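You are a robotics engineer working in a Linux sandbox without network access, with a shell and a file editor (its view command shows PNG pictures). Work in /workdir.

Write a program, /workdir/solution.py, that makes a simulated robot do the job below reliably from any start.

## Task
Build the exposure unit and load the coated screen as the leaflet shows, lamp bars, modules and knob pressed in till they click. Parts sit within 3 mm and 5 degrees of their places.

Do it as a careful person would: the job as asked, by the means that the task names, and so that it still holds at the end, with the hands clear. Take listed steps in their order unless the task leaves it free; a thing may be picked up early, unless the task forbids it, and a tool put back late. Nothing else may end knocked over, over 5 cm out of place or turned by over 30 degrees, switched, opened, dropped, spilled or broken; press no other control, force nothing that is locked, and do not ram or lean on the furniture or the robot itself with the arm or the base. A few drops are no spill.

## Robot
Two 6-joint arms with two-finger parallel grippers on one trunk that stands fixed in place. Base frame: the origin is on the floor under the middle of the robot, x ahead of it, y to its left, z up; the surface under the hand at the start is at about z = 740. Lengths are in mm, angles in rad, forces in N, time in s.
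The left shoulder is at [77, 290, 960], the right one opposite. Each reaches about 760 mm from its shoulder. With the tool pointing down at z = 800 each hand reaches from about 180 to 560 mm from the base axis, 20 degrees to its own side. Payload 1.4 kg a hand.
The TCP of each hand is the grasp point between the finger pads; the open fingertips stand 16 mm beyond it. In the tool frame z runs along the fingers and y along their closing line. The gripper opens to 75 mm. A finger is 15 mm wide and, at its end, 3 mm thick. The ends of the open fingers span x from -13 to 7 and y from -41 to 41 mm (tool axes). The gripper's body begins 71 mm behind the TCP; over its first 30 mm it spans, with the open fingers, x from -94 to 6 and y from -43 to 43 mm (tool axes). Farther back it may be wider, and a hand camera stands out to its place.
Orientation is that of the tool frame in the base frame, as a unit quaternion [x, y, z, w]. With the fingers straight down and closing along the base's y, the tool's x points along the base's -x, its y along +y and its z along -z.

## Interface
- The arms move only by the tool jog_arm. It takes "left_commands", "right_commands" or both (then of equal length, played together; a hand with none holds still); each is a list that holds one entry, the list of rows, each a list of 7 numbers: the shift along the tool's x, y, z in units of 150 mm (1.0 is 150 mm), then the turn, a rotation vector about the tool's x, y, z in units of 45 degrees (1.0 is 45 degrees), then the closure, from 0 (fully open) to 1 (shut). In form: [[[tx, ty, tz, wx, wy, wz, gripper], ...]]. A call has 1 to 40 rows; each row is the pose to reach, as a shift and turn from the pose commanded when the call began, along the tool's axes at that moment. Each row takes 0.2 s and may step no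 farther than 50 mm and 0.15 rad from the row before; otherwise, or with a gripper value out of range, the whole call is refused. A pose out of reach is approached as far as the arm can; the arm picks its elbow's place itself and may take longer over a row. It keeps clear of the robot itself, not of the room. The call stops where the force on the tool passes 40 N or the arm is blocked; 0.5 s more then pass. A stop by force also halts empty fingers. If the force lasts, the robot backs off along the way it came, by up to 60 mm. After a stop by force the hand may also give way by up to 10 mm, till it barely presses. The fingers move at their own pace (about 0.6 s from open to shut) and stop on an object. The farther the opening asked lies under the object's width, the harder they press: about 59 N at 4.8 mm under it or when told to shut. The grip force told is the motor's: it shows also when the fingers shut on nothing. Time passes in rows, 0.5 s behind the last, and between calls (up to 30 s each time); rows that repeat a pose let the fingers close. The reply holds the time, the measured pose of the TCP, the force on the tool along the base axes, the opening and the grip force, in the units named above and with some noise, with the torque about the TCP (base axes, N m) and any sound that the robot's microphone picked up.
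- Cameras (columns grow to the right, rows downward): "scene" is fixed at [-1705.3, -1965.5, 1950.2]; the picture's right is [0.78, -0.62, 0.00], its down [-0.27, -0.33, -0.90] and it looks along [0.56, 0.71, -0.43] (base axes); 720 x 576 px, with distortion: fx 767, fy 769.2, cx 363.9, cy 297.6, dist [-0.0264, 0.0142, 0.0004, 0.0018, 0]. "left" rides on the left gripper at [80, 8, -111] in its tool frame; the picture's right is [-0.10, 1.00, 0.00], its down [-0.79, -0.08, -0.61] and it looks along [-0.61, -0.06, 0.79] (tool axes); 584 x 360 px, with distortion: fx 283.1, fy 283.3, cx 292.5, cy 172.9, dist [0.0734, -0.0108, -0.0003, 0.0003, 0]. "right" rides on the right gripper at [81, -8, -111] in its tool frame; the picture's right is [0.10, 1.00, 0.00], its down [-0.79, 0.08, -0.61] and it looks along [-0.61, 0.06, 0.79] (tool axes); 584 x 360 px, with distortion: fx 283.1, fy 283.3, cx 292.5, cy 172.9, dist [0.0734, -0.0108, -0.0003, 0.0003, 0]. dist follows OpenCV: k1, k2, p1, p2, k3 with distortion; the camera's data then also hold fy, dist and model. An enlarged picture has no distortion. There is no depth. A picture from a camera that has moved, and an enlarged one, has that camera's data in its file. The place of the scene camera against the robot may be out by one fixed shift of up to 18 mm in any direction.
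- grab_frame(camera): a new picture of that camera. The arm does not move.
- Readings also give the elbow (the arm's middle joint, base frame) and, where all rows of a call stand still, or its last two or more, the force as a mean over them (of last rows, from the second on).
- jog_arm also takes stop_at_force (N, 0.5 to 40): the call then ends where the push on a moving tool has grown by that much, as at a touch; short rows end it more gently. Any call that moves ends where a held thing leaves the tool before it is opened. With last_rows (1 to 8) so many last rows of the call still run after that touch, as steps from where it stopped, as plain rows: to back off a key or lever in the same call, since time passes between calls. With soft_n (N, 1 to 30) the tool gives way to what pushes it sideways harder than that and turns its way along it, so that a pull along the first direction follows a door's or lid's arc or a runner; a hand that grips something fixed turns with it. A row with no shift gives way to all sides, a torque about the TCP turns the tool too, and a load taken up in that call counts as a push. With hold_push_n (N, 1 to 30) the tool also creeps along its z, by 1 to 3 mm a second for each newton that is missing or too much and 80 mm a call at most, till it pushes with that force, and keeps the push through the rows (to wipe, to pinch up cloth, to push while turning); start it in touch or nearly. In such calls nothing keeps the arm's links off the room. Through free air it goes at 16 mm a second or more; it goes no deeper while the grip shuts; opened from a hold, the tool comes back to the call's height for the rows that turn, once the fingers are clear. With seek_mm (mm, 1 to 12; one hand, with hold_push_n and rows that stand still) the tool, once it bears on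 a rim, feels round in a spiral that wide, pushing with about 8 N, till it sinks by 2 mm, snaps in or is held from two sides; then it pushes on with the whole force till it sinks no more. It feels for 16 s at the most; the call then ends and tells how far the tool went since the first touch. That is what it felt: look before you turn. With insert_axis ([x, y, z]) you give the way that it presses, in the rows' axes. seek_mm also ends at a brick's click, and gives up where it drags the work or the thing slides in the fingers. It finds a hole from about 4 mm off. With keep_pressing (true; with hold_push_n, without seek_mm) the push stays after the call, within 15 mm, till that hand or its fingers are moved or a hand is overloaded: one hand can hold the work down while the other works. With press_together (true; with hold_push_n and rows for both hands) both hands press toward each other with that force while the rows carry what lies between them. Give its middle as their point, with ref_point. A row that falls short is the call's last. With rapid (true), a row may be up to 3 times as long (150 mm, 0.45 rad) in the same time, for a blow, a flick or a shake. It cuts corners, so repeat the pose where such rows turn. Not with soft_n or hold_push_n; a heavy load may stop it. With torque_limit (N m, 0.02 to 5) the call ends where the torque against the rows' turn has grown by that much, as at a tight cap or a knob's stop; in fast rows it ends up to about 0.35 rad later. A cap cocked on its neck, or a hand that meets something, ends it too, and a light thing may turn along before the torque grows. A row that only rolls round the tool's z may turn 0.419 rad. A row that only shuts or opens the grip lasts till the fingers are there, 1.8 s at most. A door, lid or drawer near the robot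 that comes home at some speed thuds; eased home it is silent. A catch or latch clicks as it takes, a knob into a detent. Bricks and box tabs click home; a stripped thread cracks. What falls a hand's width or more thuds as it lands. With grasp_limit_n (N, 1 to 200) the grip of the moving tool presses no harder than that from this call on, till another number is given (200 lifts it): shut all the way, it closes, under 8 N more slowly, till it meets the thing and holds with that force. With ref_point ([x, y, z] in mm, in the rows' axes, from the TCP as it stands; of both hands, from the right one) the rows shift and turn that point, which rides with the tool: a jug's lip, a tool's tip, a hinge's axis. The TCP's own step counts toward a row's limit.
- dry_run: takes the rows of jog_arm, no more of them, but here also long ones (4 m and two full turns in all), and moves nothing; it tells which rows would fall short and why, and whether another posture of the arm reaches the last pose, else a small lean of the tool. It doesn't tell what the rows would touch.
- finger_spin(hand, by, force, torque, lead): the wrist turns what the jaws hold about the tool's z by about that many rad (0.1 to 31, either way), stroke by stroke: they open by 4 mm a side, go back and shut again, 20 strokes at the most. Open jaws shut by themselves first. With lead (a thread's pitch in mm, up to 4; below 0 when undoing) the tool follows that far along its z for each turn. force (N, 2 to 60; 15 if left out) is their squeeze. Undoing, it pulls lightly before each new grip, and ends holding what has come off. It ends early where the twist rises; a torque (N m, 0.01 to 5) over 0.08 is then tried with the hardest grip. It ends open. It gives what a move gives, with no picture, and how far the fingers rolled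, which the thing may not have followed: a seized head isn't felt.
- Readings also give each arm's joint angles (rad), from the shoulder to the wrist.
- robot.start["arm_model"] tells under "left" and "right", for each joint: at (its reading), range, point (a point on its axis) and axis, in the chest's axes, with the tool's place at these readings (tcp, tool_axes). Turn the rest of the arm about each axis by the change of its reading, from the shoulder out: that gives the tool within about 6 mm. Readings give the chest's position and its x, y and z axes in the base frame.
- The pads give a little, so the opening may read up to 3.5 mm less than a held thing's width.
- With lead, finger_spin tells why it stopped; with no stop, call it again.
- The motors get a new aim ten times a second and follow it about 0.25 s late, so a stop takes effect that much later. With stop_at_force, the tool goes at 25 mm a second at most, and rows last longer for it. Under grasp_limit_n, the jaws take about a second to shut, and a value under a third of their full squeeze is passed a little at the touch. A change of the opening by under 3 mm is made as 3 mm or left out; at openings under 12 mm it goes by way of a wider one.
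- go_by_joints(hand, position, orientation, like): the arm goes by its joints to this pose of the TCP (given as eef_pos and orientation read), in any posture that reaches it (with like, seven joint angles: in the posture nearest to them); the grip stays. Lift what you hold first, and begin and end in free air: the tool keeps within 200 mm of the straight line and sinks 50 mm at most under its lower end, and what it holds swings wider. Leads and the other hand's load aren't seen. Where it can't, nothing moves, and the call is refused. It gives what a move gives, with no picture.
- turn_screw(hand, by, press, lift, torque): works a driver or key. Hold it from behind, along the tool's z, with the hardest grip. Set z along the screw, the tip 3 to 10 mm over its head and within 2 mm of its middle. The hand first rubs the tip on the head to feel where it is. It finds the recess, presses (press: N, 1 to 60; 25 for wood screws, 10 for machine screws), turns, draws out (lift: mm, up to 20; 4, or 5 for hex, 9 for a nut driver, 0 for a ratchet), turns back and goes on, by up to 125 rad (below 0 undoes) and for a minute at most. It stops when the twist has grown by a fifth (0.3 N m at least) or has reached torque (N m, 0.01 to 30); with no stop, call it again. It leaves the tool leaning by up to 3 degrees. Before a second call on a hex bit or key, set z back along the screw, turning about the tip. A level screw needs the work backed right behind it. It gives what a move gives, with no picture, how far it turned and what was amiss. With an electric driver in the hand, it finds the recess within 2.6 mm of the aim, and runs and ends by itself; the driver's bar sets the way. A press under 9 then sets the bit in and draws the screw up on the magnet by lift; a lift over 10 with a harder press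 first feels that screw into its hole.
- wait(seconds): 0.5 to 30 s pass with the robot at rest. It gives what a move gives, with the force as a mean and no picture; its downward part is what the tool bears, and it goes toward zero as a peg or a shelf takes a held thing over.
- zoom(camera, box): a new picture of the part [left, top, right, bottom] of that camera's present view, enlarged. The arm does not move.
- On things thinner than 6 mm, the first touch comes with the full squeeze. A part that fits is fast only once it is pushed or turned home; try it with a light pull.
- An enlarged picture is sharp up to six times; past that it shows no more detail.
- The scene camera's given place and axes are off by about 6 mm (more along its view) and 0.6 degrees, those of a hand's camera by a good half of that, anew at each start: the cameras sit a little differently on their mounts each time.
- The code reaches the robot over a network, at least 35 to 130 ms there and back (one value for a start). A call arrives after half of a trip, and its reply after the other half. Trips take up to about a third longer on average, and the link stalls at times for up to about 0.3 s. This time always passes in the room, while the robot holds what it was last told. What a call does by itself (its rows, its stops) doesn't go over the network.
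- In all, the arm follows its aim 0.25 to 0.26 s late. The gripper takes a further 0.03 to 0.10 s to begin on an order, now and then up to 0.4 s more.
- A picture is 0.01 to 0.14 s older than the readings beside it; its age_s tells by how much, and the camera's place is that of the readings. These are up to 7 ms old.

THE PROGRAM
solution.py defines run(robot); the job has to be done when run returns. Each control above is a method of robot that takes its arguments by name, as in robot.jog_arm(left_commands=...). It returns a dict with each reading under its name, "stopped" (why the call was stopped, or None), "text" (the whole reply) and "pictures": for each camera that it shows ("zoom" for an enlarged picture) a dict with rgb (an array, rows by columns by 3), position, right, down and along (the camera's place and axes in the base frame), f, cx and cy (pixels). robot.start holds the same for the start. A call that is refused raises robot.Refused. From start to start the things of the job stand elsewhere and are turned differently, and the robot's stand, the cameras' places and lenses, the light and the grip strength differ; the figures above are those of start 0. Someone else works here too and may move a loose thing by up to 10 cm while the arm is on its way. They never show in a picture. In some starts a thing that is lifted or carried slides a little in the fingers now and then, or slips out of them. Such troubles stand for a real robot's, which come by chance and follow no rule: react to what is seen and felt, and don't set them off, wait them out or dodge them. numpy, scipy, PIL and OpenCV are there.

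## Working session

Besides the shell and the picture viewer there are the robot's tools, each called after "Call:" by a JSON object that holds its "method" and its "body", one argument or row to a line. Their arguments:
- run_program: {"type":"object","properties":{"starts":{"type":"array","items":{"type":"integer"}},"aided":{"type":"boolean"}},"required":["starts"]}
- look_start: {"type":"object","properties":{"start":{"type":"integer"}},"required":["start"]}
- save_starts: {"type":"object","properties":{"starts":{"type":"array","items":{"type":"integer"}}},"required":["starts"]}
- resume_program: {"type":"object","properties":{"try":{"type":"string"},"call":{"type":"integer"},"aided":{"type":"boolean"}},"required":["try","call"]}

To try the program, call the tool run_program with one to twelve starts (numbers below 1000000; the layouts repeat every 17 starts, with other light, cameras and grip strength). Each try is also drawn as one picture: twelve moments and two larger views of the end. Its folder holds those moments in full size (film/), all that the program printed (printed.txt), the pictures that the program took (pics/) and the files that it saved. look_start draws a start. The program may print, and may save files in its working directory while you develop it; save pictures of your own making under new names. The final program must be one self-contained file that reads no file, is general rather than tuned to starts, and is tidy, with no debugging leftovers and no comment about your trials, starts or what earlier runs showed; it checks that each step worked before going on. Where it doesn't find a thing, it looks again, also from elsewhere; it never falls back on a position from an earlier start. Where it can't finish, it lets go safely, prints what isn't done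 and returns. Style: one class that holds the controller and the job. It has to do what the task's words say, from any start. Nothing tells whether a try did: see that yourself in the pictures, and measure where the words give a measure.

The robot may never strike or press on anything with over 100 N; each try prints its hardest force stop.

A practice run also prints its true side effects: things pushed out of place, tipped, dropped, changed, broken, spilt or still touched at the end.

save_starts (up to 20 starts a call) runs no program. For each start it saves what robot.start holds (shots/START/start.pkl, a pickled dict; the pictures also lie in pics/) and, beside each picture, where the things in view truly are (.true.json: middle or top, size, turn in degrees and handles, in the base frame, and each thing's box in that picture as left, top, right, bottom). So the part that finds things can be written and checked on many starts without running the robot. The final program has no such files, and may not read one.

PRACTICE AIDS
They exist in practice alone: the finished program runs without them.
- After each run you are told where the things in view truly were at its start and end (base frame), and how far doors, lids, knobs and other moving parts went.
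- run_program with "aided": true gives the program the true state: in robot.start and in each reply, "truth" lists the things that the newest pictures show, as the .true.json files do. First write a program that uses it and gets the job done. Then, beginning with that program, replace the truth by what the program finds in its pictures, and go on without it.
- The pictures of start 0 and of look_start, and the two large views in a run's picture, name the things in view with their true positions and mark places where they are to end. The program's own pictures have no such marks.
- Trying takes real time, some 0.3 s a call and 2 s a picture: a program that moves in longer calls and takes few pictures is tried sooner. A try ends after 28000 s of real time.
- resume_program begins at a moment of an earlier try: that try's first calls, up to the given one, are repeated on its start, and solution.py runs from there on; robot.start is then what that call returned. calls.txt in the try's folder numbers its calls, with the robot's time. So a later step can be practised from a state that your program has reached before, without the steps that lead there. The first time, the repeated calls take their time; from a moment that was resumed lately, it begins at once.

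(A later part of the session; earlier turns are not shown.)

```bash
cd /workdir; cat src/c_vision.py src/d_core.py
```

```text
# ---------------------------------------------------------------- matching models to pictures

def project(picture, points):
    """Pixels of points given in the camera's frame."""
    return picture.centre + picture.focal * points[..., :2] / np.maximum(points[..., 2:], 5)


def sample(image, pixels):
    return cv2.remap(image, pixels.astype(np.float32), None, cv2.INTER_LINEAR, borderMode=cv2.BORDER_REPLICATE)


def cover(mask, picture, corners, margin=0):
    """Marks what a convex body hides; corners are in the camera's frame."""
    corners = corners[corners[:, 2] > 10]
    if len(corners) > 2:
        polygon = cv2.convexHull(project(picture, corners).round().astype(np.int32))
        cv2.fillConvexPoly(mask, polygon, 1)
        cv2.polylines(mask, [polygon], True, 1, 1 + int(2 * margin * picture.focal / corners[:, 2].mean()))


def blocked(mask, pixels):
    column, row = np.moveaxis(np.clip(pixels, 0, np.subtract(mask.shape[::-1], 1)).astype(int), -1, 0)
    return mask[row, column] > 0


def edge_candidates(picture, hiders, model, T, reach):
    """Steps in colour within reach pixels across the outline of a model at T in the camera's frame."""
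    points, normals, index = outline(model, inv(T)[:3, 3])
    seen = apply(T, points)
    pixels = project(picture, seen)
    free = (seen[:, 2] > 30) & ~blocked(picture.mask, pixels)
    for other, from_camera in hiders:
        passed, leave = crossings(other, apply(from_camera, seen[free]), from_camera[:3, 3])
        free[free] = ~(passed & (leave > .01)).any(1)
    if free.sum() < 4:
        return None
    points, normals, index, pixels = points[free], normals[free], index[free], pixels[free]
    edges = model.edges[index]
    along = unit(project(picture, apply(T, points + .1 * edges['along'])) - pixels)
    across = along[:, ::-1] * [1, -1]
    across *= np.sign(((project(picture, apply(T, points + .1 * normals)) - pixels) * across).sum(1))[:, None]
    steps = np.arange(-reach - 3.0, reach + 4)
    comb = pixels[:, None] + steps[:, None] * across[:, None]
    colour = sum(sample(picture.image, comb + k * along[:, None]) for k in (-1.5, 0, 1.5)) / 3
    slope = norm(colour[:, 3:-1] - colour[:, 1:-3], axis=2)
    before, peak, after = slope[:, :-2], slope[:, 1:-1], slope[:, 2:]
    ratio = np.log((colour[:, 1:-5] + 12) / (colour[:, 5:-1] + 12))
    weights = WEIGHTS[edges['material']][:, None]
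    contrast = np.where(weights.any(2), (ratio * weights).sum(2), norm(ratio, axis=2) / 2)
    return Record(points=points, pixels=pixels, across=across, index=index, weight=edges['weight'], share=free.mean(),
                  offset=steps[3:-3] + np.clip((before - after) / (2 * (before - 2 * peak + after) - 1e-6), -.5, .5),
                  strength=np.clip(contrast * 12 - .2, 0, 1) * (peak > before) * (peak >= after) * peak / (peak + 5))


def pull_of(match, T, centre):
    """Normal equations of one view, for the model's six freedoms and the camera's two sideways ones."""
    points = apply(T, match.points)
    seen = apply(match.A, points) + match.slip
    miss = match.offset - ((project(match.picture, seen) - match.pixels) * match.across).sum(1)[:, None]
    chance = match.strength * np.exp(-.5 * (miss / match.width) ** 2)
    total = chance.sum(1)
    match.miss, match.found = (chance * miss).sum(1) / (total + 1e-9), total / (total + .15)
    pull = np.c_[match.across, -(match.across * seen[:, :2]).sum(1) / seen[:, 2]] * match.picture.focal / seen[:, 2:]
    match.pull = pull @ match.A[:3, :3]
    J = np.c_[match.pull, np.cross(points - apply(T, centre), match.pull), pull[:, :2]]
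    weighted = J.T * (match.found * match.weight / match.variance)
    return weighted @ J, weighted @ match.miss


def fit(views, model, T, prior, blurs=(3, 2, 1.2, .7, .4), expected=None, slack=.01):
    """Pulls a model onto the edges in views: (picture, things that may hide it, T's frame in the camera's).

    prior is the information that holds T to expected, blurs are the shrinking capture ranges in mm, and slack
    is how far each camera may be from its given place."""
    expected = T if expected is None else expected
    result = Record(T=T, information=np.zeros((6, 6)), score=0.0, share=0.0, sought=0.0, merit=-1.0, matches=[])
    slips = np.zeros((len(views), 3))
    for blur in blurs:
        matches = []
        for (picture, hiders, A), slip in zip(views, slips):
            scale = picture.focal / max(apply(A @ T, model.centre)[2], 100)
            width = max(blur * scale, 1.1)
            match = edge_candidates(picture, hiders, model, shift(slip) @ A @ T, int(2.5 * width) + 1)
            if match:
                match.picture, match.A, match.slip, match.width = picture, A, slip, width
                match.variance = (.2 + (.2 * scale) ** 2 + (width / 4) ** 2) * (1 + match.weight.sum() / 50)
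                matches.append(match)
        if not matches:
            return result
        for _ in range(3):
            H, g = np.eye(6 + 2 * len(matches)) / slack ** 2, np.zeros(6 + 2 * len(matches))
            H[:6, :6], g[:6] = prior, prior @ difference(expected, T, model.centre)
            g[6:] = -np.concatenate([match.slip[:2] for match in matches]) / slack ** 2
            for k, match in enumerate(matches):
                rows, (own_H, own_g) = np.r_[:6, 6 + 2 * k, 7 + 2 * k], pull_of(match, T, model.centre)
                H[np.ix_(rows, rows)] += own_H
                g[rows] += own_g
            step = np.linalg.solve(H, g)
            T = nudged(T, step[:6], model.centre)
            for match, change in zip(matches, step[6:].reshape(-1, 2)):
                match.slip[:2] += change
        support = sum(match.weight @ np.clip(match.found / .65, 0, 1) for match in matches)
        sought = sum(match.weight.sum() for match in matches)
        result = Record(T=T, information=np.linalg.inv(np.linalg.inv(H)[:6, :6]), score=support / sought, sought=sought,
                        merit=support - .6 * sought, share=sum(match.share for match in matches), matches=matches)
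    return result


def coloured(image, reference, colours):
    """Where an image has one of these colours."""
    red, green, blue = np.moveaxis(np.log(image / reference + .06), -1, 0)
    values = np.stack([(red + green + blue) / 3, red - green, blue - green], axis=-1)[..., None, :]
    low, high = np.moveaxis(colours, -1, 0)
    return ((values > low) & (values < high)).all(-1).any(-1)


def silhouette(picture, model, T):
    mask = np.zeros_like(picture.mask)
    for body in model.bodies:
        cover(mask, picture, apply(inv(picture.T) @ T, body.corners))
    return mask


def top_view(picture, mask, corner, size, cell, height):
    """The picture as seen from above on a level plane (first index x), and where it is blind."""
    grid = corner + cell * np.moveaxis(np.indices(size), 0, -1)
    seen = apply(inv(picture.T), np.dstack([grid, np.full(size, height)]))
    pixels = project(picture, seen)
    return sample(picture.image, pixels), blocked(mask, pixels) | (seen[..., 2] < 30)


def edge_maps(image, blind, wanted):
    """How well each cell, give or take one, suits an edge of each material facing each of 16 ways."""
    logs = np.log(cv2.GaussianBlur(image, (0, 0), .6) + 12)
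    slope = np.stack([cv2.Sobel(logs, -1, *order) for order in ((0, 1), (1, 0))]) / -4
    strongest = np.take_along_axis(slope, norm(slope, axis=0).argmax(-1)[None, ..., None], -1)[..., 0]
    ways = (rz(np.arange(16) * 22.5) @ X)[:, :2].astype(np.float32)
    maps = []
    for weights in WEIGHTS:
        step = slope @ weights if weights.any() else strongest
        facing = np.tensordot(ways, step, 1)
        facing = facing if weights.any() else np.abs(facing)
        value = (np.clip(facing / .15 - .15, 0, 1) * (facing > .92 * norm(step, axis=0)) * wanted).astype(np.uint8)
        maps += [np.where(blind, np.uint8(35), cv2.dilate(layer, None)) for layer in value]
    return np.array(maps)


def scan(picture, mask, model, rests, region, cell, colours=None):
    """Tries a model in each resting pose all over a region (low and high corner); best (score, pose) per tile."""
    height, tile = TABLE + 18, int(np.clip(2000 / model.size[2], 28 * cell, 120) / cell)
    border = int((norm(model.size) / 2 + 90) / cell)
    tiles = np.ceil((region[1] - region[0]) / (tile * cell)).astype(int)
    corner = region[0] - border * cell
    image, blind = top_view(picture, mask, corner, tuple(tiles * tile + 2 * border), cell, height)
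    wanted = np.full(blind.shape, 100, np.uint8)
    if colours:
        wanted *= coloured(image, picture.arm.mat_colour, colours) & ~blind
        wanted = cv2.dilate(cv2.erode(wanted, np.ones((2, 2))), np.ones((7, 7)))
    windows = sliding_window_view(edge_maps(image, blind, wanted), (tile, tile), axis=(1, 2))
    eye, results = picture.T[:3, 3], []
    for first in border + tile * np.array(list(np.ndindex(*tiles))):
        middle = np.r_[corner + cell * (first + tile / 2), TABLE + 6]
        square = np.s_[first[0]:first[0] + tile, first[1]:first[1] + tile]
        if blind[square].mean() > .9 or unit(eye - middle)[2] < .45 or (cell < 3 and not wanted[square].any()):
            continue
        best = (0, None)
        for T in shift(middle) @ rests:
            points, normals, index = outline(model, apply(inv(T), eye))
            some = slice(None, None, 1 + len(index) // 90)
            rays = apply(T, points[some]) - eye
            spots = (eye + rays * (height - eye[2]) / rays[:, 2:] - middle)[:, :2] / cell
            spots = first + np.clip(spots, -border, border).round().astype(int)
            way = (heading(normals[some] @ T[:3, :3].T) / 22.5).round().astype(int) % 16
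            total = windows[model.edges['material'][index[some]] * 16 + way, *spots.T].sum(0, dtype=np.uint16)
            _, score, _, (j, i) = cv2.minMaxLoc(cv2.GaussianBlur(total, (3, 3), .5) / (100 * len(way)))
            if score > best[0]:
                best = score, shift(cell * np.array([i - tile / 2, j - tile / 2, 0])) @ T
        results.append(best)
    return sorted((result for result in results if result[0] > .4), key=lambda result: -result[0])


# ---------------------------------------------------------------- height maps

MAP_CORNER, MAP_SIZE, MAP_CELL = np.array([100, -800]), (420, 900), 2.0


def map_index(points):
    index = np.clip((points[..., :2] - MAP_CORNER) / MAP_CELL + .5, 0, np.subtract(MAP_SIZE, 1)).astype(int)
    return index[..., 0], index[..., 1]


def height_map(placed):
    """The top surface of the table with these (model, pose) on it."""
    heights = np.full(MAP_SIZE, TABLE, np.float32)
    for model, T in placed:
        for body in model.bodies:
            area = tuple(slice(index.min(), index.max() + 1) for index in map_index(apply(T, body.corners)))
            planes = body.planes @ inv(T)
            slope = np.where(np.abs(planes[:, 2]) < 1e-4, 1e-4, planes[:, 2])
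            level = -((MAP_CORNER + MAP_CELL * np.moveaxis(np.mgrid[area], 0, -1)) @ planes[:, :2].T + planes[:, 3]) / slope
            top, bottom = level[..., slope > 0].min(-1), level[..., slope < 0].max(-1)
            heights[area] = np.maximum(heights[area], np.where(top >= bottom, top, 0))
    return heights


def widened(heights, radius):
    return cv2.dilate(heights, cv2.getStructuringElement(cv2.MORPH_ELLIPSE, (1 + 2 * round(radius / MAP_CELL),) * 2))


def headroom(heights, points):
    """How far the nearest of these rows of points is above the surface."""
    return (points[..., 2] - heights[map_index(points)]).min(-1)


def lattice(xs, ys, zs):
    return np.stack(np.meshgrid(xs, ys, zs), axis=-1).reshape(-1, 3).astype(float)


def hand_points(opening):
    """Points on the fingers, and on the gripper's body, wrist and camera."""
    lines = [([-6, 0, 15], [6, 0, 15.5], 4), ([-6, 2.5, 14], [7, 2.5, 14], 4), ([-6, 0, 15], [-50, 0, -43], 12),
             ([8, 0, 14], [9, 0, -45], 10), ([8, 2, 14], [8, 7, -13], 6), ([8, 7, -13], [9, 23, -52], 8),
             ([-6, 2.5, 14], [-16, 7, -13], 6), ([-16, 7, -13], [-35, 23, -52], 8)]
    finger = np.vstack([np.linspace(*entry) for entry in lines]) + opening / 2 * Y
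    bulk = [lattice(np.linspace(-94, 6, 6), np.linspace(-43, 43, 5), [-71]), lattice([-94], [-43, 0, 43], [-100]),
            lattice([-70, -35, 5], [-opening / 2 - 24, opening / 2 + 24], [-65]),
            lattice([66, 96], [-22, 0, 22], [-98, -125]), lattice([-129, -85, -44, 0, 41], [-32, 32], [-138, -195])]
    return np.vstack([finger, finger * [1, -1, 1]]), np.vstack(bulk)


class Setback(Exception):
    """A step did not work as meant."""


class ExposureUnitBuilder:
    """Controller and job."""

    def __init__(self, robot):
        self.robot = robot
        self.arms = {}
        start = robot.start
        for hand in HANDS:
            tool = self.read_tool(start, hand)
            mount = inv(tool) @ self.read_camera(start['pictures'][hand])
            self.arms[hand] = Record(
                name=hand, links=read_links(start['arm_model'][hand], start['chest position']), mount=mount,
                eye=mount, error=ERROR_MEAN.copy(), calibrated=False, command=tool, trim=np.zeros(6),
                opening=start[hand + '_width'], held=None, grasp=None)
        self.case = None
        self.things = []
        self.fixtures = []
        self.take_readings(start)
        for arm in self.arms.values():
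            arm.aim = arm.q

    # ------------------------------------------------------------ readings and pictures

    @staticmethod
    def read_tool(reply, hand):
        return pose(Rotation.from_quat(reply[hand + '_orientation']).as_matrix(), reply[hand + '_eef_pos'])

    @staticmethod
    def read_camera(data):
        axes = np.array([data['right'], data['down'], data['along']]).T
        return pose(Rotation.from_matrix(axes).as_matrix(), data['position'])

    def take_readings(self, reply):
        for hand, arm in self.arms.items():
            arm.q = joints(arm.links, self.read_tool(reply, hand))
            arm.width, arm.force = reply[hand + '_width'], np.array(reply[hand + '_ft_force'])

    def snap(self, arm, point=None, radius=0):
        """A picture of the whole view, or enlarged on a ball round a point."""
        lens = self.robot.start['pictures'][arm.name]
        size = np.array(np.shape(lens['rgb'])[1::-1])
        middle = half = size / 2
        if point is not None:
            seen = apply(inv(camera_pose(arm, arm.q, arm.error)), point)
            depth = max(seen[2], 30)
            half = half * np.clip(lens['f'] * radius * norm(seen) / depth ** 2 / half[1], .2, 1)
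            middle = np.clip([lens['cx'], lens['cy']] + lens['f'] * seen[:2] / depth, half, size - half)
        reply = self.robot.zoom(camera=arm.name, box=np.r_[middle - half, middle + half].round().astype(int).tolist())
        return self.develop(arm, reply['pictures']['zoom'])

    def develop(self, arm, data):
        """A picture with its camera's true pose and a mask over the hand."""
        rgb = np.asarray(data['rgb'])
        picture = Record(arm=arm, rgb=rgb, image=cv2.GaussianBlur(rgb.astype(np.float32), (0, 0), .8),
                         focal=data['f'], centre=np.array([data['cx'], data['cy']]) - .5, width=arm.width,
                         q=joints(arm.links, self.read_camera(data) @ inv(arm.mount)))
        return self.register(picture)

    @staticmethod
    def register(picture):
        arm = picture.arm
        picture.T = camera_pose(arm, picture.q, arm.error)
        picture.frame = np.ones(picture.image.shape[:2], np.uint8)
        picture.frame[4:-4, 4:-4] = 0
        picture.frame[max(0, int(picture.centre[1] + .3 * picture.focal)):] = 1
        picture.mask = picture.frame.copy()
        for s in (-1, 1):
            for half in FINGER_HALVES:
                corners = apply(inv(arm.eye), (half + picture.width / 2 * Y) * [1, s, 1])
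                cover(picture.mask, picture, corners, 1.3 if arm.calibrated else 7)
        return picture

    # ------------------------------------------------------------ calibration

    @staticmethod
    def sight_case(picture, guess=None):
        """Fits the case freely to one picture, from a guess or from a search; notes it in the picture."""
        views, loose = [(picture, [], inv(picture.T))], stiffness(30, 30, 30, 6, 6, 10)
        if guess is None:
            rests, region = pose(rz(np.arange(0, 360, 5))), np.array([[250, -250], [720, 450]])
        else:
            rests, region = pose(rz(heading(guess[:3, 0]) + np.arange(-8, 9, 4))), guess[:2, 3] + [[-80], [80]]
        picture.sighting = None
        for _, T in scan(picture, picture.mask, shape(*case_body()), rests, region, 6)[:3]:
            found = fit(views, SHAPES['case'], T, loose, (10, 7, 5, 3, 2, 1.2, .7, .4))
            if found.score > .75 and found.share > .28:
                picture.sighting = Record(T=inv(picture.T) @ found.T, information=found.information)
                return found.T
        return None

    def solve_arms(self, pictures):
        """Finds the errors of both arms that make all sightings agree on one case, flat on the table."""
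        groups, centre, count = [], SHAPES['case'].centre, len(ERROR_MEAN)
        noise = np.linalg.inv(stiffness(.6, .6, .4, .07, .07, .12))
        for arm in self.arms.values():
            own = [picture for picture in pictures if picture.arm is arm and picture.sighting]
            if own:
                spread = np.linalg.inv([picture.sighting.information for picture in own]) + noise
                groups.append((arm, np.array([picture.q for picture in own]),
                               np.array([picture.sighting.T for picture in own]),
                               np.linalg.inv(np.linalg.cholesky(spread))))
                rough = own[-1].T @ own[-1].sighting.T

        def misfit(x):
            case, terms = pose(rz(x[2]), (x[0], x[1], TABLE)), [x[3:]]
            for (arm, q, seen, weight), error in zip(groups, x[3:].reshape(-1, count)):
                T = camera_pose(arm, q, ERROR_MEAN + ERROR_SPREAD * error) @ seen
                off = np.c_[apply(T, centre) - apply(case, centre), rotvec(T[:, :3, :3] @ case[:3, :3].T)]
                off = (weight @ off[..., None])[..., 0]
                terms.append((off / (1 + (off ** 2).sum(1, keepdims=True) / 30) ** .35).ravel())
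            return np.concatenate(terms)

        x = least_squares(misfit, np.r_[rough[:2, 3], heading(rough[:3, 0]), np.zeros(count * len(groups))]).x
        for group, error in zip(groups, x[3:].reshape(-1, count)):
            group[0].error = ERROR_MEAN + ERROR_SPREAD * error
        self.case = Record(kind='case', T=pose(rz(x[2]), (x[0], x[1], TABLE)), seat=None)
        for picture in pictures:
            self.register(picture)

    def solve_eye(self, arm, pictures):
        """Finds the camera's place on the hand from the outline of the open fingers."""
        views = [(Record(**{**vars(picture), 'mask': picture.frame}), [], inv(arm.mount))
                 for picture in pictures if picture.arm is arm and picture.width > 72]
        model, prior = open_fingers(), stiffness(4, 3, 5, .3, .3, .3)
        fits = [fit(views, model, shift(guess), prior, (4, 3, 2, 1, .6, .4), np.eye(4))
                for guess in ((0, 0, 0), (-6, 0, 8), (6, 0, -8), (0, 5, 0), (0, -5, 0))]
        best = max(fits, key=lambda found: found.merit)
        if best.score < .6:
            raise Setback(f'the {arm.name} camera does not show its fingers clearly')
        arm.eye, arm.calibrated = inv(best.T) @ arm.mount, True
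```

```bash
cd /workdir; cat src/e_find.py src/f_move.py dev.py x1.py lib.py
```

```text
    # ------------------------------------------------------------ finding things

    def place_of(self, thing):
        """A thing's pose, whether it lies loose, sits in the case or rides in a hand."""
        for arm in self.arms.values():
            if arm.held is thing:
                return tool_pose(arm, arm.q) @ arm.grasp
        return thing.T if thing.seat is None else self.case.T @ thing.seat

    def views(self, pictures, kind, T, skip=None, frame=np.eye(4)):
        """The pictures as views for fitting a model at T, each with the known things that may hide it."""
        model, views = SHAPES[kind], []
        others = [(SHAPES[thing.kind], self.place_of(thing)) for thing in [self.case, *self.things] if thing is not skip]
        for picture in pictures:
            eye, hiders = picture.T[:3, 3], []
            ray = apply(T, model.centre) - eye
            for other, where in others:
                middle = apply(where, other.centre) - eye
                aside = norm(middle - ray * np.clip(middle @ ray / (ray @ ray), 0, 1))
                if aside < (norm(model.size) + norm(other.size)) / 2:
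                    hiders.append((other, inv(where) @ picture.T))
            views.append((picture, hiders, inv(picture.T) @ frame))
        return views

    def find_fixtures(self, pictures):
        """The two mats and the leaflet, which the hands and the case have to keep clear of."""
        flat, y = stiffness(50, 50, .1, .05, .05, 10), self.case.T[1, 3]
        self.fixtures = []
        views = [(picture, [], inv(picture.T)) for picture in pictures]
        trials = [('leaflet', (25, 12, 8, 4, 2), [shift((x, y + side, TABLE)) for x in (660, 710, 760)
                                                  for side in (-70, 0, 70)])]
        for hand in HANDS:
            region = np.array([[360, -115], [590, 115]]) + [0, y + 290 * SIDE[hand]]
            turns = pose(rz(np.arange(-15, 16, 3)), -6 * Z)
            trials.append(('mat', (8, 4, 2), [T for picture in pictures if picture.arm.name == hand for _, T in
                                              scan(picture, picture.mask, SHAPES['mat'], turns, region, 5)[:1]]))
        for kind, blurs, guesses in trials:
            fits = [fit(views, SHAPES[kind], T, flat, blurs) for T in guesses]
            best = max(fits, key=lambda found: found.score * min(found.share, 1.5), default=None)
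            if best and best.score > .4:
                self.fixtures.append(Record(kind=kind, T=best.T, seat=None))
        mats = [fixture for fixture in self.fixtures if fixture.kind == 'mat']
        if not mats:
            raise Setback('the work mats are not in view')
        for arm in self.arms.values():
            arm.mat_colour = np.median(np.vstack([
                picture.image[silhouette(picture, SHAPES['mat'], mat.T) > picture.mask]
                for picture in pictures if picture.arm is arm for mat in mats]), axis=0)

    def surface(self, *skip):
        """The height map of all that is not in a hand or to be skipped."""
        skip = [*skip, *(arm.held for arm in self.arms.values())]
        return height_map([(SHAPES[thing.kind], self.place_of(thing)) for thing in [self.case, *self.fixtures, *self.things]
                           if not any(thing is other for other in skip)])

    def likeness(self, kind, found):
        """Discounts a fit by how little of it has the part's colours."""
        pixels = np.vstack([match.picture.image[cv2.erode(silhouette(match.picture, SHAPES[kind], found.T), None)
                                                > match.picture.mask][::5] for match in found.matches])
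        found.colour = coloured(pixels, found.matches[0].picture.arm.mat_colour, PARTS[kind].colours).sum() / (len(pixels) + 1)
        found.merit = found.sought * (found.score * min(1, .4 + found.colour) - .6)

    def search(self, pictures, kind, region, skip=None):
        """Fits of a kind of part anywhere in a region, the likeliest first and none on top of another."""
        model, part, heights = SHAPES[kind], PARTS[kind], self.surface(skip)
        cell, points = 3.5 if model.size[1] > 80 else 2, model.edges['point']
        guesses = []
        for picture in pictures:
            mask = picture.mask + sum(silhouette(picture, SHAPES[thing.kind], self.place_of(thing))
                                      for thing in self.things if thing is not skip)
            for score, T in scan(picture, mask, model, rests(kind, cell), region, cell, part.colours)[:2 + 2 * part.count]:
                ray = picture.T[:3, 3] - apply(T, model.centre)
                raised = shift(np.arange(-6, 100, 3)[:, None] * ray / ray[2]) @ T
                guesses.append((score, raised[np.argmax(headroom(heights, apply(raised, points)) > -4)]))
        prior, fits = stiffness(10, 10, 4, 8, 8, 15), []
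        solid_ground, near_ground = -widened(-heights, 4), widened(heights, 4)
        for _, T in sorted(guesses, key=lambda guess: -guess[0])[:8 + 8 * part.count]:
            found = fit(self.views(pictures, kind, T, skip), model, T, prior, (6, 4, 2.5, 1.5, .8, .5), slack=.8)
            placed = apply(found.T, points)
            if found.matches and headroom(solid_ground, placed) > -7 and headroom(near_ground, placed) < 7:
                self.likeness(kind, found)
                fits.append(found)
        kept = []
        for found in sorted(fits, key=lambda found: -found.merit):
            if all(norm(difference(found.T, other.T, model.centre)[:3]) > 22 for other in kept):
                kept.append(found)
        return kept

    # ------------------------------------------------------------ moving

    def obstacles(self, *skip):
        heights = self.surface(*skip)
        near = widened(heights, 2)
        wide = widened(near, 4)
        return Record(heights=heights, near=near, wide=wide, far=widened(wide, 10))

    @staticmethod
    def leeway(arm, q):
        """How far the joints are from their limits and the elbow from stretching, in rad."""
        return np.minimum(np.minimum(q - arm.links.range[:, 0], arm.links.range[:, 1] - q).min(-1), q[..., 2] + .95)

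    @staticmethod
    def clearance(arm, T, opening, obstacles, roomy=True):
        """Room in mm that the hand has over the things and beside the robot and the wall."""
        fingers, bulk = (apply(T, points) for points in hand_points(opening))
        x, y = bulk[..., 0], bulk[..., 1] * SIDE[arm.name]
        beside = np.min([x - 135, np.hypot(x - 60, y - 300) - 90, 660 - y, np.hypot(x - 130, y + 400) - 200], axis=(0, -1))
        return np.min([headroom(obstacles.wide if roomy else obstacles.near, fingers),
                       headroom(obstacles.far, bulk) - 4, 3 * beside], axis=0)

    def play(self, arm, path, openings=None, **options):
        """Sends joint angles as rows; the reply comes back, and a call cut short is a setback."""
        poses = forward(arm.links, np.array(path) + arm.trim)
        openings = np.broadcast_to(arm.opening if openings is None else openings, len(poses))
        while len(poses):
            steps = inv(arm.command) @ poses[:40]
            turns = rotvec(steps[:, :3, :3])
            count = max(1, np.cumprod(norm(turns, axis=1) < 2).sum())
            rows = np.c_[steps[:, :3, 3] / 150, turns / (45 * DEG), np.clip(1 - openings[:40] / 75, 0, 1)][:count]
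            reply = self.robot.jog_arm(**{arm.name + '_commands': [rows.tolist()]}, **options)
            self.take_readings(reply)
            arm.command, arm.opening = poses[count - 1], openings[count - 1]
            poses, openings = poses[count:], openings[count:]
            if reply['stopped'] or 'out of reach' in reply['text']:
                arm.command, arm.aim, arm.trim = forward(arm.links, arm.q), arm.q, np.zeros(6)
                raise Setback(f'the {arm.name} arm was stopped: {reply["stopped"] or "out of reach"}')
        arm.aim = path[-1]
        return reply

    @staticmethod
    def sweep(arm, start, end, stride=40):
        """Evenly spaced joint angles, eased in at the end, that keep within the limits of a row."""
        poses = forward(arm.links, np.linspace(start, end, 21))
        steps = inv(poses[:-1]) @ poses[1:]
        count = 20 * max(norm(steps[:, :3, 3], axis=1).max() / stride, norm(rotvec(steps[:, :3, :3]), axis=1).max() / .12)
        share = np.cumsum([.5, *[1] * int(count), .5])
        return start + (end - start) * (share / share[-1])[:, None]

    def slide(self, arm, T, stride=12, rest=0):
        """Moves the fingers along a straight line."""
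        start = tool_pose(arm, arm.aim)
        step = difference(T, start)
        count = 1 + int(max(norm(step[:3]) / stride, norm(step[3:]) / .08))
        path = readings_for(arm, np.array([nudged(start, step * min(1, k / count), (0, 0, 0))
                                           for k in range(1, count + rest + 1)]))
        if self.leeway(arm, path).min() < min(-.1, self.leeway(arm, arm.aim) - .05):
            raise Setback(f'the {arm.name} arm cannot follow a line')
        return self.play(arm, path)

    def travel(self, arm, goal):
        """Goes to joint angles through free air, by way of raised poses where the direct way is too low."""
        obstacles, routes = self.obstacles(), []

        def raised(q, height):
            return q + np.array([0, -1, 0, 1, 0, 0]) * height / norm(forward(arm.links, q)[:2, 3] - arm.links.base[:2])

        for first, last in ((0, 0), (40, 0), (0, 40), (40, 40), (90, 40), (40, 90), (90, 90), (150, 150)):
            stops = [arm.aim, *(raised(q, height) for q, height in ((arm.aim, first), (goal, last)) if height), goal]
            stops[1:] = np.clip(stops[1:], *(arm.links.range + [.02, -.02]).T)
            poses = tool_pose(arm, np.vstack([np.linspace(a, b, 40) for a, b in zip(stops, stops[1:])]))
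            room = self.clearance(arm, poses, max(arm.width, arm.opening), Record(wide=obstacles.far, far=obstacles.far))
            if arm.held:
                load = apply(poses @ arm.grasp, SHAPES[arm.held.kind].edges['point'][::3])
                room = np.min([room, headroom(obstacles.far, load), 3 * (load[..., 0].min(-1) - 125)], axis=0)
            lack = max(0, min(22, room[0] - 1, room[-1] - 1) - room.min())
            lack += 10 * (norm(np.ptp(poses[room < 15, :2, 3], axis=0)) > 25 if (room < 15).any() else 0) * (first + last < 80)
            routes.append((lack, stops))
            if not lack:
                break
        stops = min(routes, key=lambda route: route[0])[1]
        stride = 28 if arm.held else 40
        self.play(arm, [*np.vstack([self.sweep(arm, a, b, stride) for a, b in zip(stops, stops[1:])]), stops[-1]])

    @staticmethod
    def polar(arm, bearing, reach, height, lean=0):
        """Joint angles for the fingers pointing down, at a bearing toward the arm's own side."""
        swing = rz(bearing * SIDE[arm.name])
        return joints(arm.links, pose(swing @ ry(-lean) @ DOWN, np.r_[arm.links.base[:2], height] + reach * swing @ X))

    def park(self, arm):
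        goal = self.polar(arm, 35, 250, 960)
        if np.abs(goal - arm.aim).max() > .05:
            self.travel(arm, goal)

    def call_up(self, arm):
        """Gives an arm the bench to itself."""
        for other in self.arms.values():
            if other is not arm:
                self.park(other)

    def set_opening(self, arm, opening, rows=3):
        return self.play(arm, [arm.aim] * (rows + 1), np.r_[np.linspace(arm.width, opening, rows + 1)[1:], opening])

    # ------------------------------------------------------------ first look round

    def lookouts(self, arm, point):
        """Safe postures from which the camera has a point in its free field."""
        q = np.random.default_rng(1).uniform([-1.2, -.4, -.8, -.55, -.45, -1.7], [1.2, 1, 1, .15, .45, 1.7], (40000, 6))
        q[:, 3] -= q[:, 1] + q[:, 2]
        q = np.vstack([arm.aim, q[self.leeway(arm, q) > .08]])
        T = tool_pose(arm, q)
        camera = T @ arm.eye
        seen = apply(inv(camera), point)
        ray, slope = unit(camera[:, :3, 3] - point), seen[:, :2] / np.maximum(seen[:, 2:], 1)
        good = np.flatnonzero((T[:, 2, 3] > 850) & (T[:, 2, 3] < 1000) & (ray[:, 2] > .5) & (np.abs(slope[:, 0]) < .7)
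                              & (np.abs(slope[:, 1] + .28) < .16))
        good = good[self.clearance(arm, T[good], 75, self.obstacles()) > 35]
        return Record(q=q[good], ray=ray[good], slope=slope[good], distance=norm(seen[good], axis=1))

    def sweep_bench(self, arm):
        """Wide pictures of the arm's half of the bench, then of the case from postures that differ widely."""
        pictures, case = [], None
        arm.opening = 0
        for bearing, reach in ((20, 235), (-10, 235), (-42, 250), (-35, 390), (-8, 390), (18, 390)):
            goal = self.polar(arm, bearing, reach, 1000 - reach / 6, reach / 30 - 8)
            self.play(arm, [*self.sweep(arm, arm.aim, goal), goal])
            pictures.append(self.snap(arm))
        for picture in pictures[::-1] * 2:
            if not getattr(picture, 'sighting', None):
                found = self.sight_case(picture, case)
                case = case if found is None else found
        return pictures

    def calibrate(self, arm):
        point = apply(self.case.T, SHAPES['case'].centre)
        posts = self.lookouts(arm, point)
        worth = (np.abs(posts.slope[:, 0]) < .3) * (posts.distance > 240) * posts.ray[:, 2] / posts.distance
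        chosen = [worth.argmax()]
        for _ in range(6):
            apart = norm((posts.q[:, None] - posts.q[chosen]) * [1.5, 1, 1, 1, 1.3, .6], axis=2).min(1)
            chosen.append((apart * worth).argmax())
        pictures, arm.opening = [], 75
        for q in sorted(posts.q[chosen], key=lambda q: q[5]):
            self.travel(arm, q)
            pictures.append(self.snap(arm, point, 140))
            self.sight_case(pictures[-1], self.case.T)
        self.solve_eye(arm, pictures)
        return pictures

    def survey(self):
        for arm in self.arms.values():
            self.play(arm, self.sweep(arm, arm.aim, self.polar(arm, 35, 250, 960)))
        wide, close = [], []
        for arm in self.arms.values():
            wide += self.sweep_bench(arm)
            self.play(arm, self.sweep(arm, arm.aim, self.polar(arm, 35, 250, 960)))
        if not any(picture.sighting for picture in wide):
            raise Setback('the case is not in view')
        self.solve_arms(wide)
        self.find_fixtures(wide)
        for arm in self.arms.values():
            self.call_up(arm)
            close += self.calibrate(arm)
        self.solve_arms(wide + close)
        self.find_fixtures(wide)
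        return wide



# ---- dev only
import pickle,time,traceback,sys
np.set_printoptions(precision=2,suppress=True,linewidth=170)
KIND={'exposure unit case':'case','lamp bar':'bar','cooling fan':'fan','lamp driver':'driver','timer knob':'knob','switch module':'switch','corner post':'post','framed glass pane':'pane','coated screen':'screen','pressure pad':'pad','ring weight':'weight'}
class Rec:
    def __init__(s,r): s.r=r;s.start=r.start;s.Refused=r.Refused;s.n=0;s.log=[];s.t=0;s.truth={}
    def __getattr__(s,name):
        def f(**k):
            s.n+=1;r=getattr(s.r,name)(**k);s.t=r.get('time_s',s.t)
            s.log.append((name,k,{a:({c:{x:y for x,y in p.items() if x!='rgb'} for c,p in b.items()} if a=='pictures' else b) for a,b in r.items()}))
            return r
        return f
def slim(p): return Record(**{k:(v.name if k=='arm' else v) for k,v in vars(p).items() if k not in('image','mask','frame')})
def run(robot):
    R=Rec(robot);B=ExposureUnitBuilder(R);t=time.process_time();out=[]
    wide=B.survey();print('survey',R.t,time.process_time()-t)
    tr=list({(t['name'],tuple(t['centre'])):t for d in [l[2] for l in R.log]+[R.start] for t in d.get('truth',[])}.values())
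    c=[t for t in tr if 'case' in t['name']][0];off=B.case.T[:3,3]+19*Z-c['centre'];print(off)
    L=[(KIND[t['name']],off+t['centre'],t) for t in tr if KIND.get(t['name']) in PARTS]
    if not any(l[0]=='knob' for l in L):
        y=B.case.T[1,3]
        for f in B.search([p for p in wide if p.arm.name=='right'],'knob',np.array([[230,y-520],[770,y-150]])):
            if min(norm(f.T[:2,3]-l[1][:2])-(70 if l[0] in('pad','bar') else 25) for l in L)>0 or f.score>.93:L.append(('knob',f.T[:3,3]+9*Z,None));break
    for h in('right','left'):
        arm=B.arms[h];B.call_up(arm)
        for kind,P,t in sorted(L,key=lambda l:l[1][0]):
            if (kind in('post','pane','screen'))!=(h=='left'):continue
            o=B.lookouts(arm,P);rays=[];pics=[]
            for k in range(3):
                cost=o.distance/150+np.abs(o.q-arm.aim).max(1)*1.5-2*np.minimum(o.ray[:,2],.85)+sum(8*np.maximum(0,.6-norm(o.ray-r,axis=1)) for r in rays)
                i=cost.argmin();rays.append(o.ray[i]);B.travel(arm,o.q[i]);pics.append(slim(B.snap(arm,P,norm(SHAPES[kind].size)/2+20)))
            out.append((kind,P,t,pics))
    print(R.t)
    pickle.dump((R.start,B.arms,B.case,B.fixtures,[slim(p) for p in wide],out,R.log),open('close.pkl','wb'))
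"""dev: loads the helper part of the program + drawing"""
import os,pickle,time,sys,glob
os.environ.setdefault('OMP_NUM_THREADS','1')
SRC=''.join(open(f).read() for f in sorted(glob.glob('/workdir/src/*.py')));open('/workdir/tmp/all.py','w').write(SRC);exec(compile(SRC,'/workdir/tmp/all.py','exec'))
np.set_printoptions(precision=2,suppress=True,linewidth=170)
def draw(pic,results,sc=1.5,crop=False):
    im=cv2.resize(pic.rgb[...,::-1],None,fx=sc,fy=sc,interpolation=cv2.INTER_CUBIC);U=[]
    for r in results:
        for m in r.matches:
            if m.picture is pic:
                for u,g in zip(m.pixels,m.found): U.append(u*sc);cv2.circle(im,tuple((((u+.5)*sc-.5)*16).astype(int)),11,(0,255,0) if g>.5 else (0,0,255),-1,cv2.LINE_AA,4)
    if crop and U:
        lo=np.maximum(np.min(U,0)-25,0).astype(int);hi=(np.max(U,0)+25).astype(int);im=im[lo[1]:hi[1],lo[0]:hi[0]]
        k=crop/max(im.shape);im=cv2.resize(im,None,fx=k,fy=k,interpolation=cv2.INTER_AREA)
    return im
def mont(ims,cols,out='/workdir/m.png',labels=None):
    h=max(i.shape[0] for i in ims);w=max(i.shape[1] for i in ims)
    M=np.zeros(((len(ims)+cols-1)//cols*h,cols*w,3),np.uint8)
    for k,i in enumerate(ims):
        M[k//cols*h:k//cols*h+i.shape[0],k%cols*w:k%cols*w+i.shape[1]]=i
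        if labels: cv2.putText(M,str(labels[k]),(k%cols*w+3,k//cols*h+12),0,.42,(0,255,255),1)
    cv2.imwrite(out,M)
KIND={'exposure unit case':'case','lamp bar':'bar','cooling fan':'fan','lamp driver':'driver','timer knob':'knob','switch module':'switch','corner post':'post','framed glass pane':'pane','coated screen':'screen','pressure pad':'pad','ring weight':'weight'}
def load(s):
    f=f'/workdir/tmp/cal{s}.pkl'
    st,D=pickle.load(open(f'/workdir/runs/009_start{s}/survey.pkl','rb'));B=ExposureUnitBuilder(Record(start=st));P=[]
    for d in D:
        a=B.arms[d['h']];a.width=d['w'];p=B.develop(a,d['pic']);p.kind=d['kind'];P.append(p)
    truth=list({(t['name'],tuple(t['centre'])):t for d in D+[st] for t in d['truth']}.values())
    if not os.path.exists(f):
        c=[t for t in truth if 'case' in t['name']][0]
        for p in P: B.sight_case(p,pose(rz(c['yaw']),c['centre']))
        for a in B.arms.values(): B.solve_eye(a,P)
        B.solve_arms(P);pickle.dump((B.case,[(a.error,a.eye) for a in B.arms.values()]),open(f,'wb'))
    B.case,E=pickle.load(open(f,'rb'))
    for a,e in zip(B.arms.values(),E): a.error,a.eye=e;a.calibrated=True
    for p in P: B.register(p)
    return B,P,truth
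def refine(fn,P0,groups,sd,iters=5,blurs=(1,.6,.4),first=None):
    """groups: Record(views,T,prior,expected,arg). fn(P,arg)->shape"""
    P=np.array(P0,float);sd=np.broadcast_to(sd,P.shape)*1.
    for it in range(iters):
        H=np.diag(sd**-2);g=(P0-P)/sd**2;rs=[];cache={}
        for G in groups:
            if G.arg not in cache: cache[G.arg]=fn(P,G.arg),[fn(P+1e-3*e,G.arg) for e in np.eye(len(P))]
            M,dM=cache[G.arg];f=G.f=fit(G.views,M,G.T,G.prior,first if first and it<2 else blurs,G.expected);G.T=f.T
            A=G.prior.copy();B=0;b=G.prior@difference(G.expected,G.T,M.centre)
            for m in f.matches:
                eye=inv(m.A@f.T)[:3,3];p0,_,i0=outline(M,eye)
                def pts(N):
                    p,_,i=outline(N,eye);o=np.full((max(len(N.edges),len(M.edges)),3),np.nan);o[i]=p
                    return o[m.index] if len(N.edges)==len(M.edges) else o[m.index]*np.nan
                p0=pts(M);K=np.array([np.nan_to_num(((pts(N)-p0)*(m.pull@f.T[:3,:3])).sum(1)/1e-3) for N in dM]).T
                J=np.c_[m.pull,np.cross(apply(f.T,m.points)-apply(f.T,M.centre),m.pull)];w=m.found*m.weight/m.variance
                A+=(J.T*w)@J;B=B+(K.T*w)@J;b+=(J.T*w)@m.miss;H+=(K.T*w)@K;g+=(K.T*w)@m.miss;rs.append((np.sqrt(np.average(m.miss**2,weights=w+1e-9)),f.score))
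            if f.matches:H-=B@np.linalg.solve(A,B.T);g-=B@np.linalg.solve(A,b)
        d=np.linalg.solve(H,g);P+=d/max(1,np.abs(d).max()/3)
    print('rms,score',np.mean(rs,0));return P,np.sqrt(np.diag(np.linalg.inv(H)))
def fat(B,p):
    p=Record(**vars(p));p.arm=B.arms[p.arm];p.image=cv2.GaussianBlur(p.rgb.astype(np.float32),(0,0),.8);return B.register(p)
def close(s):
    st,arms,case,fix,wide,out,log=pickle.load(open(f'/workdir/runs/010_start{s}/close.pkl','rb'))
    B=ExposureUnitBuilder(Record(start=st));B.arms,B.case,B.fixtures=arms,case,fix;B.log=log
    return B,[fat(B,p) for p in wide],[(k,P,t,[fat(B,p) for p in ps]) for k,P,t,ps in out]
```

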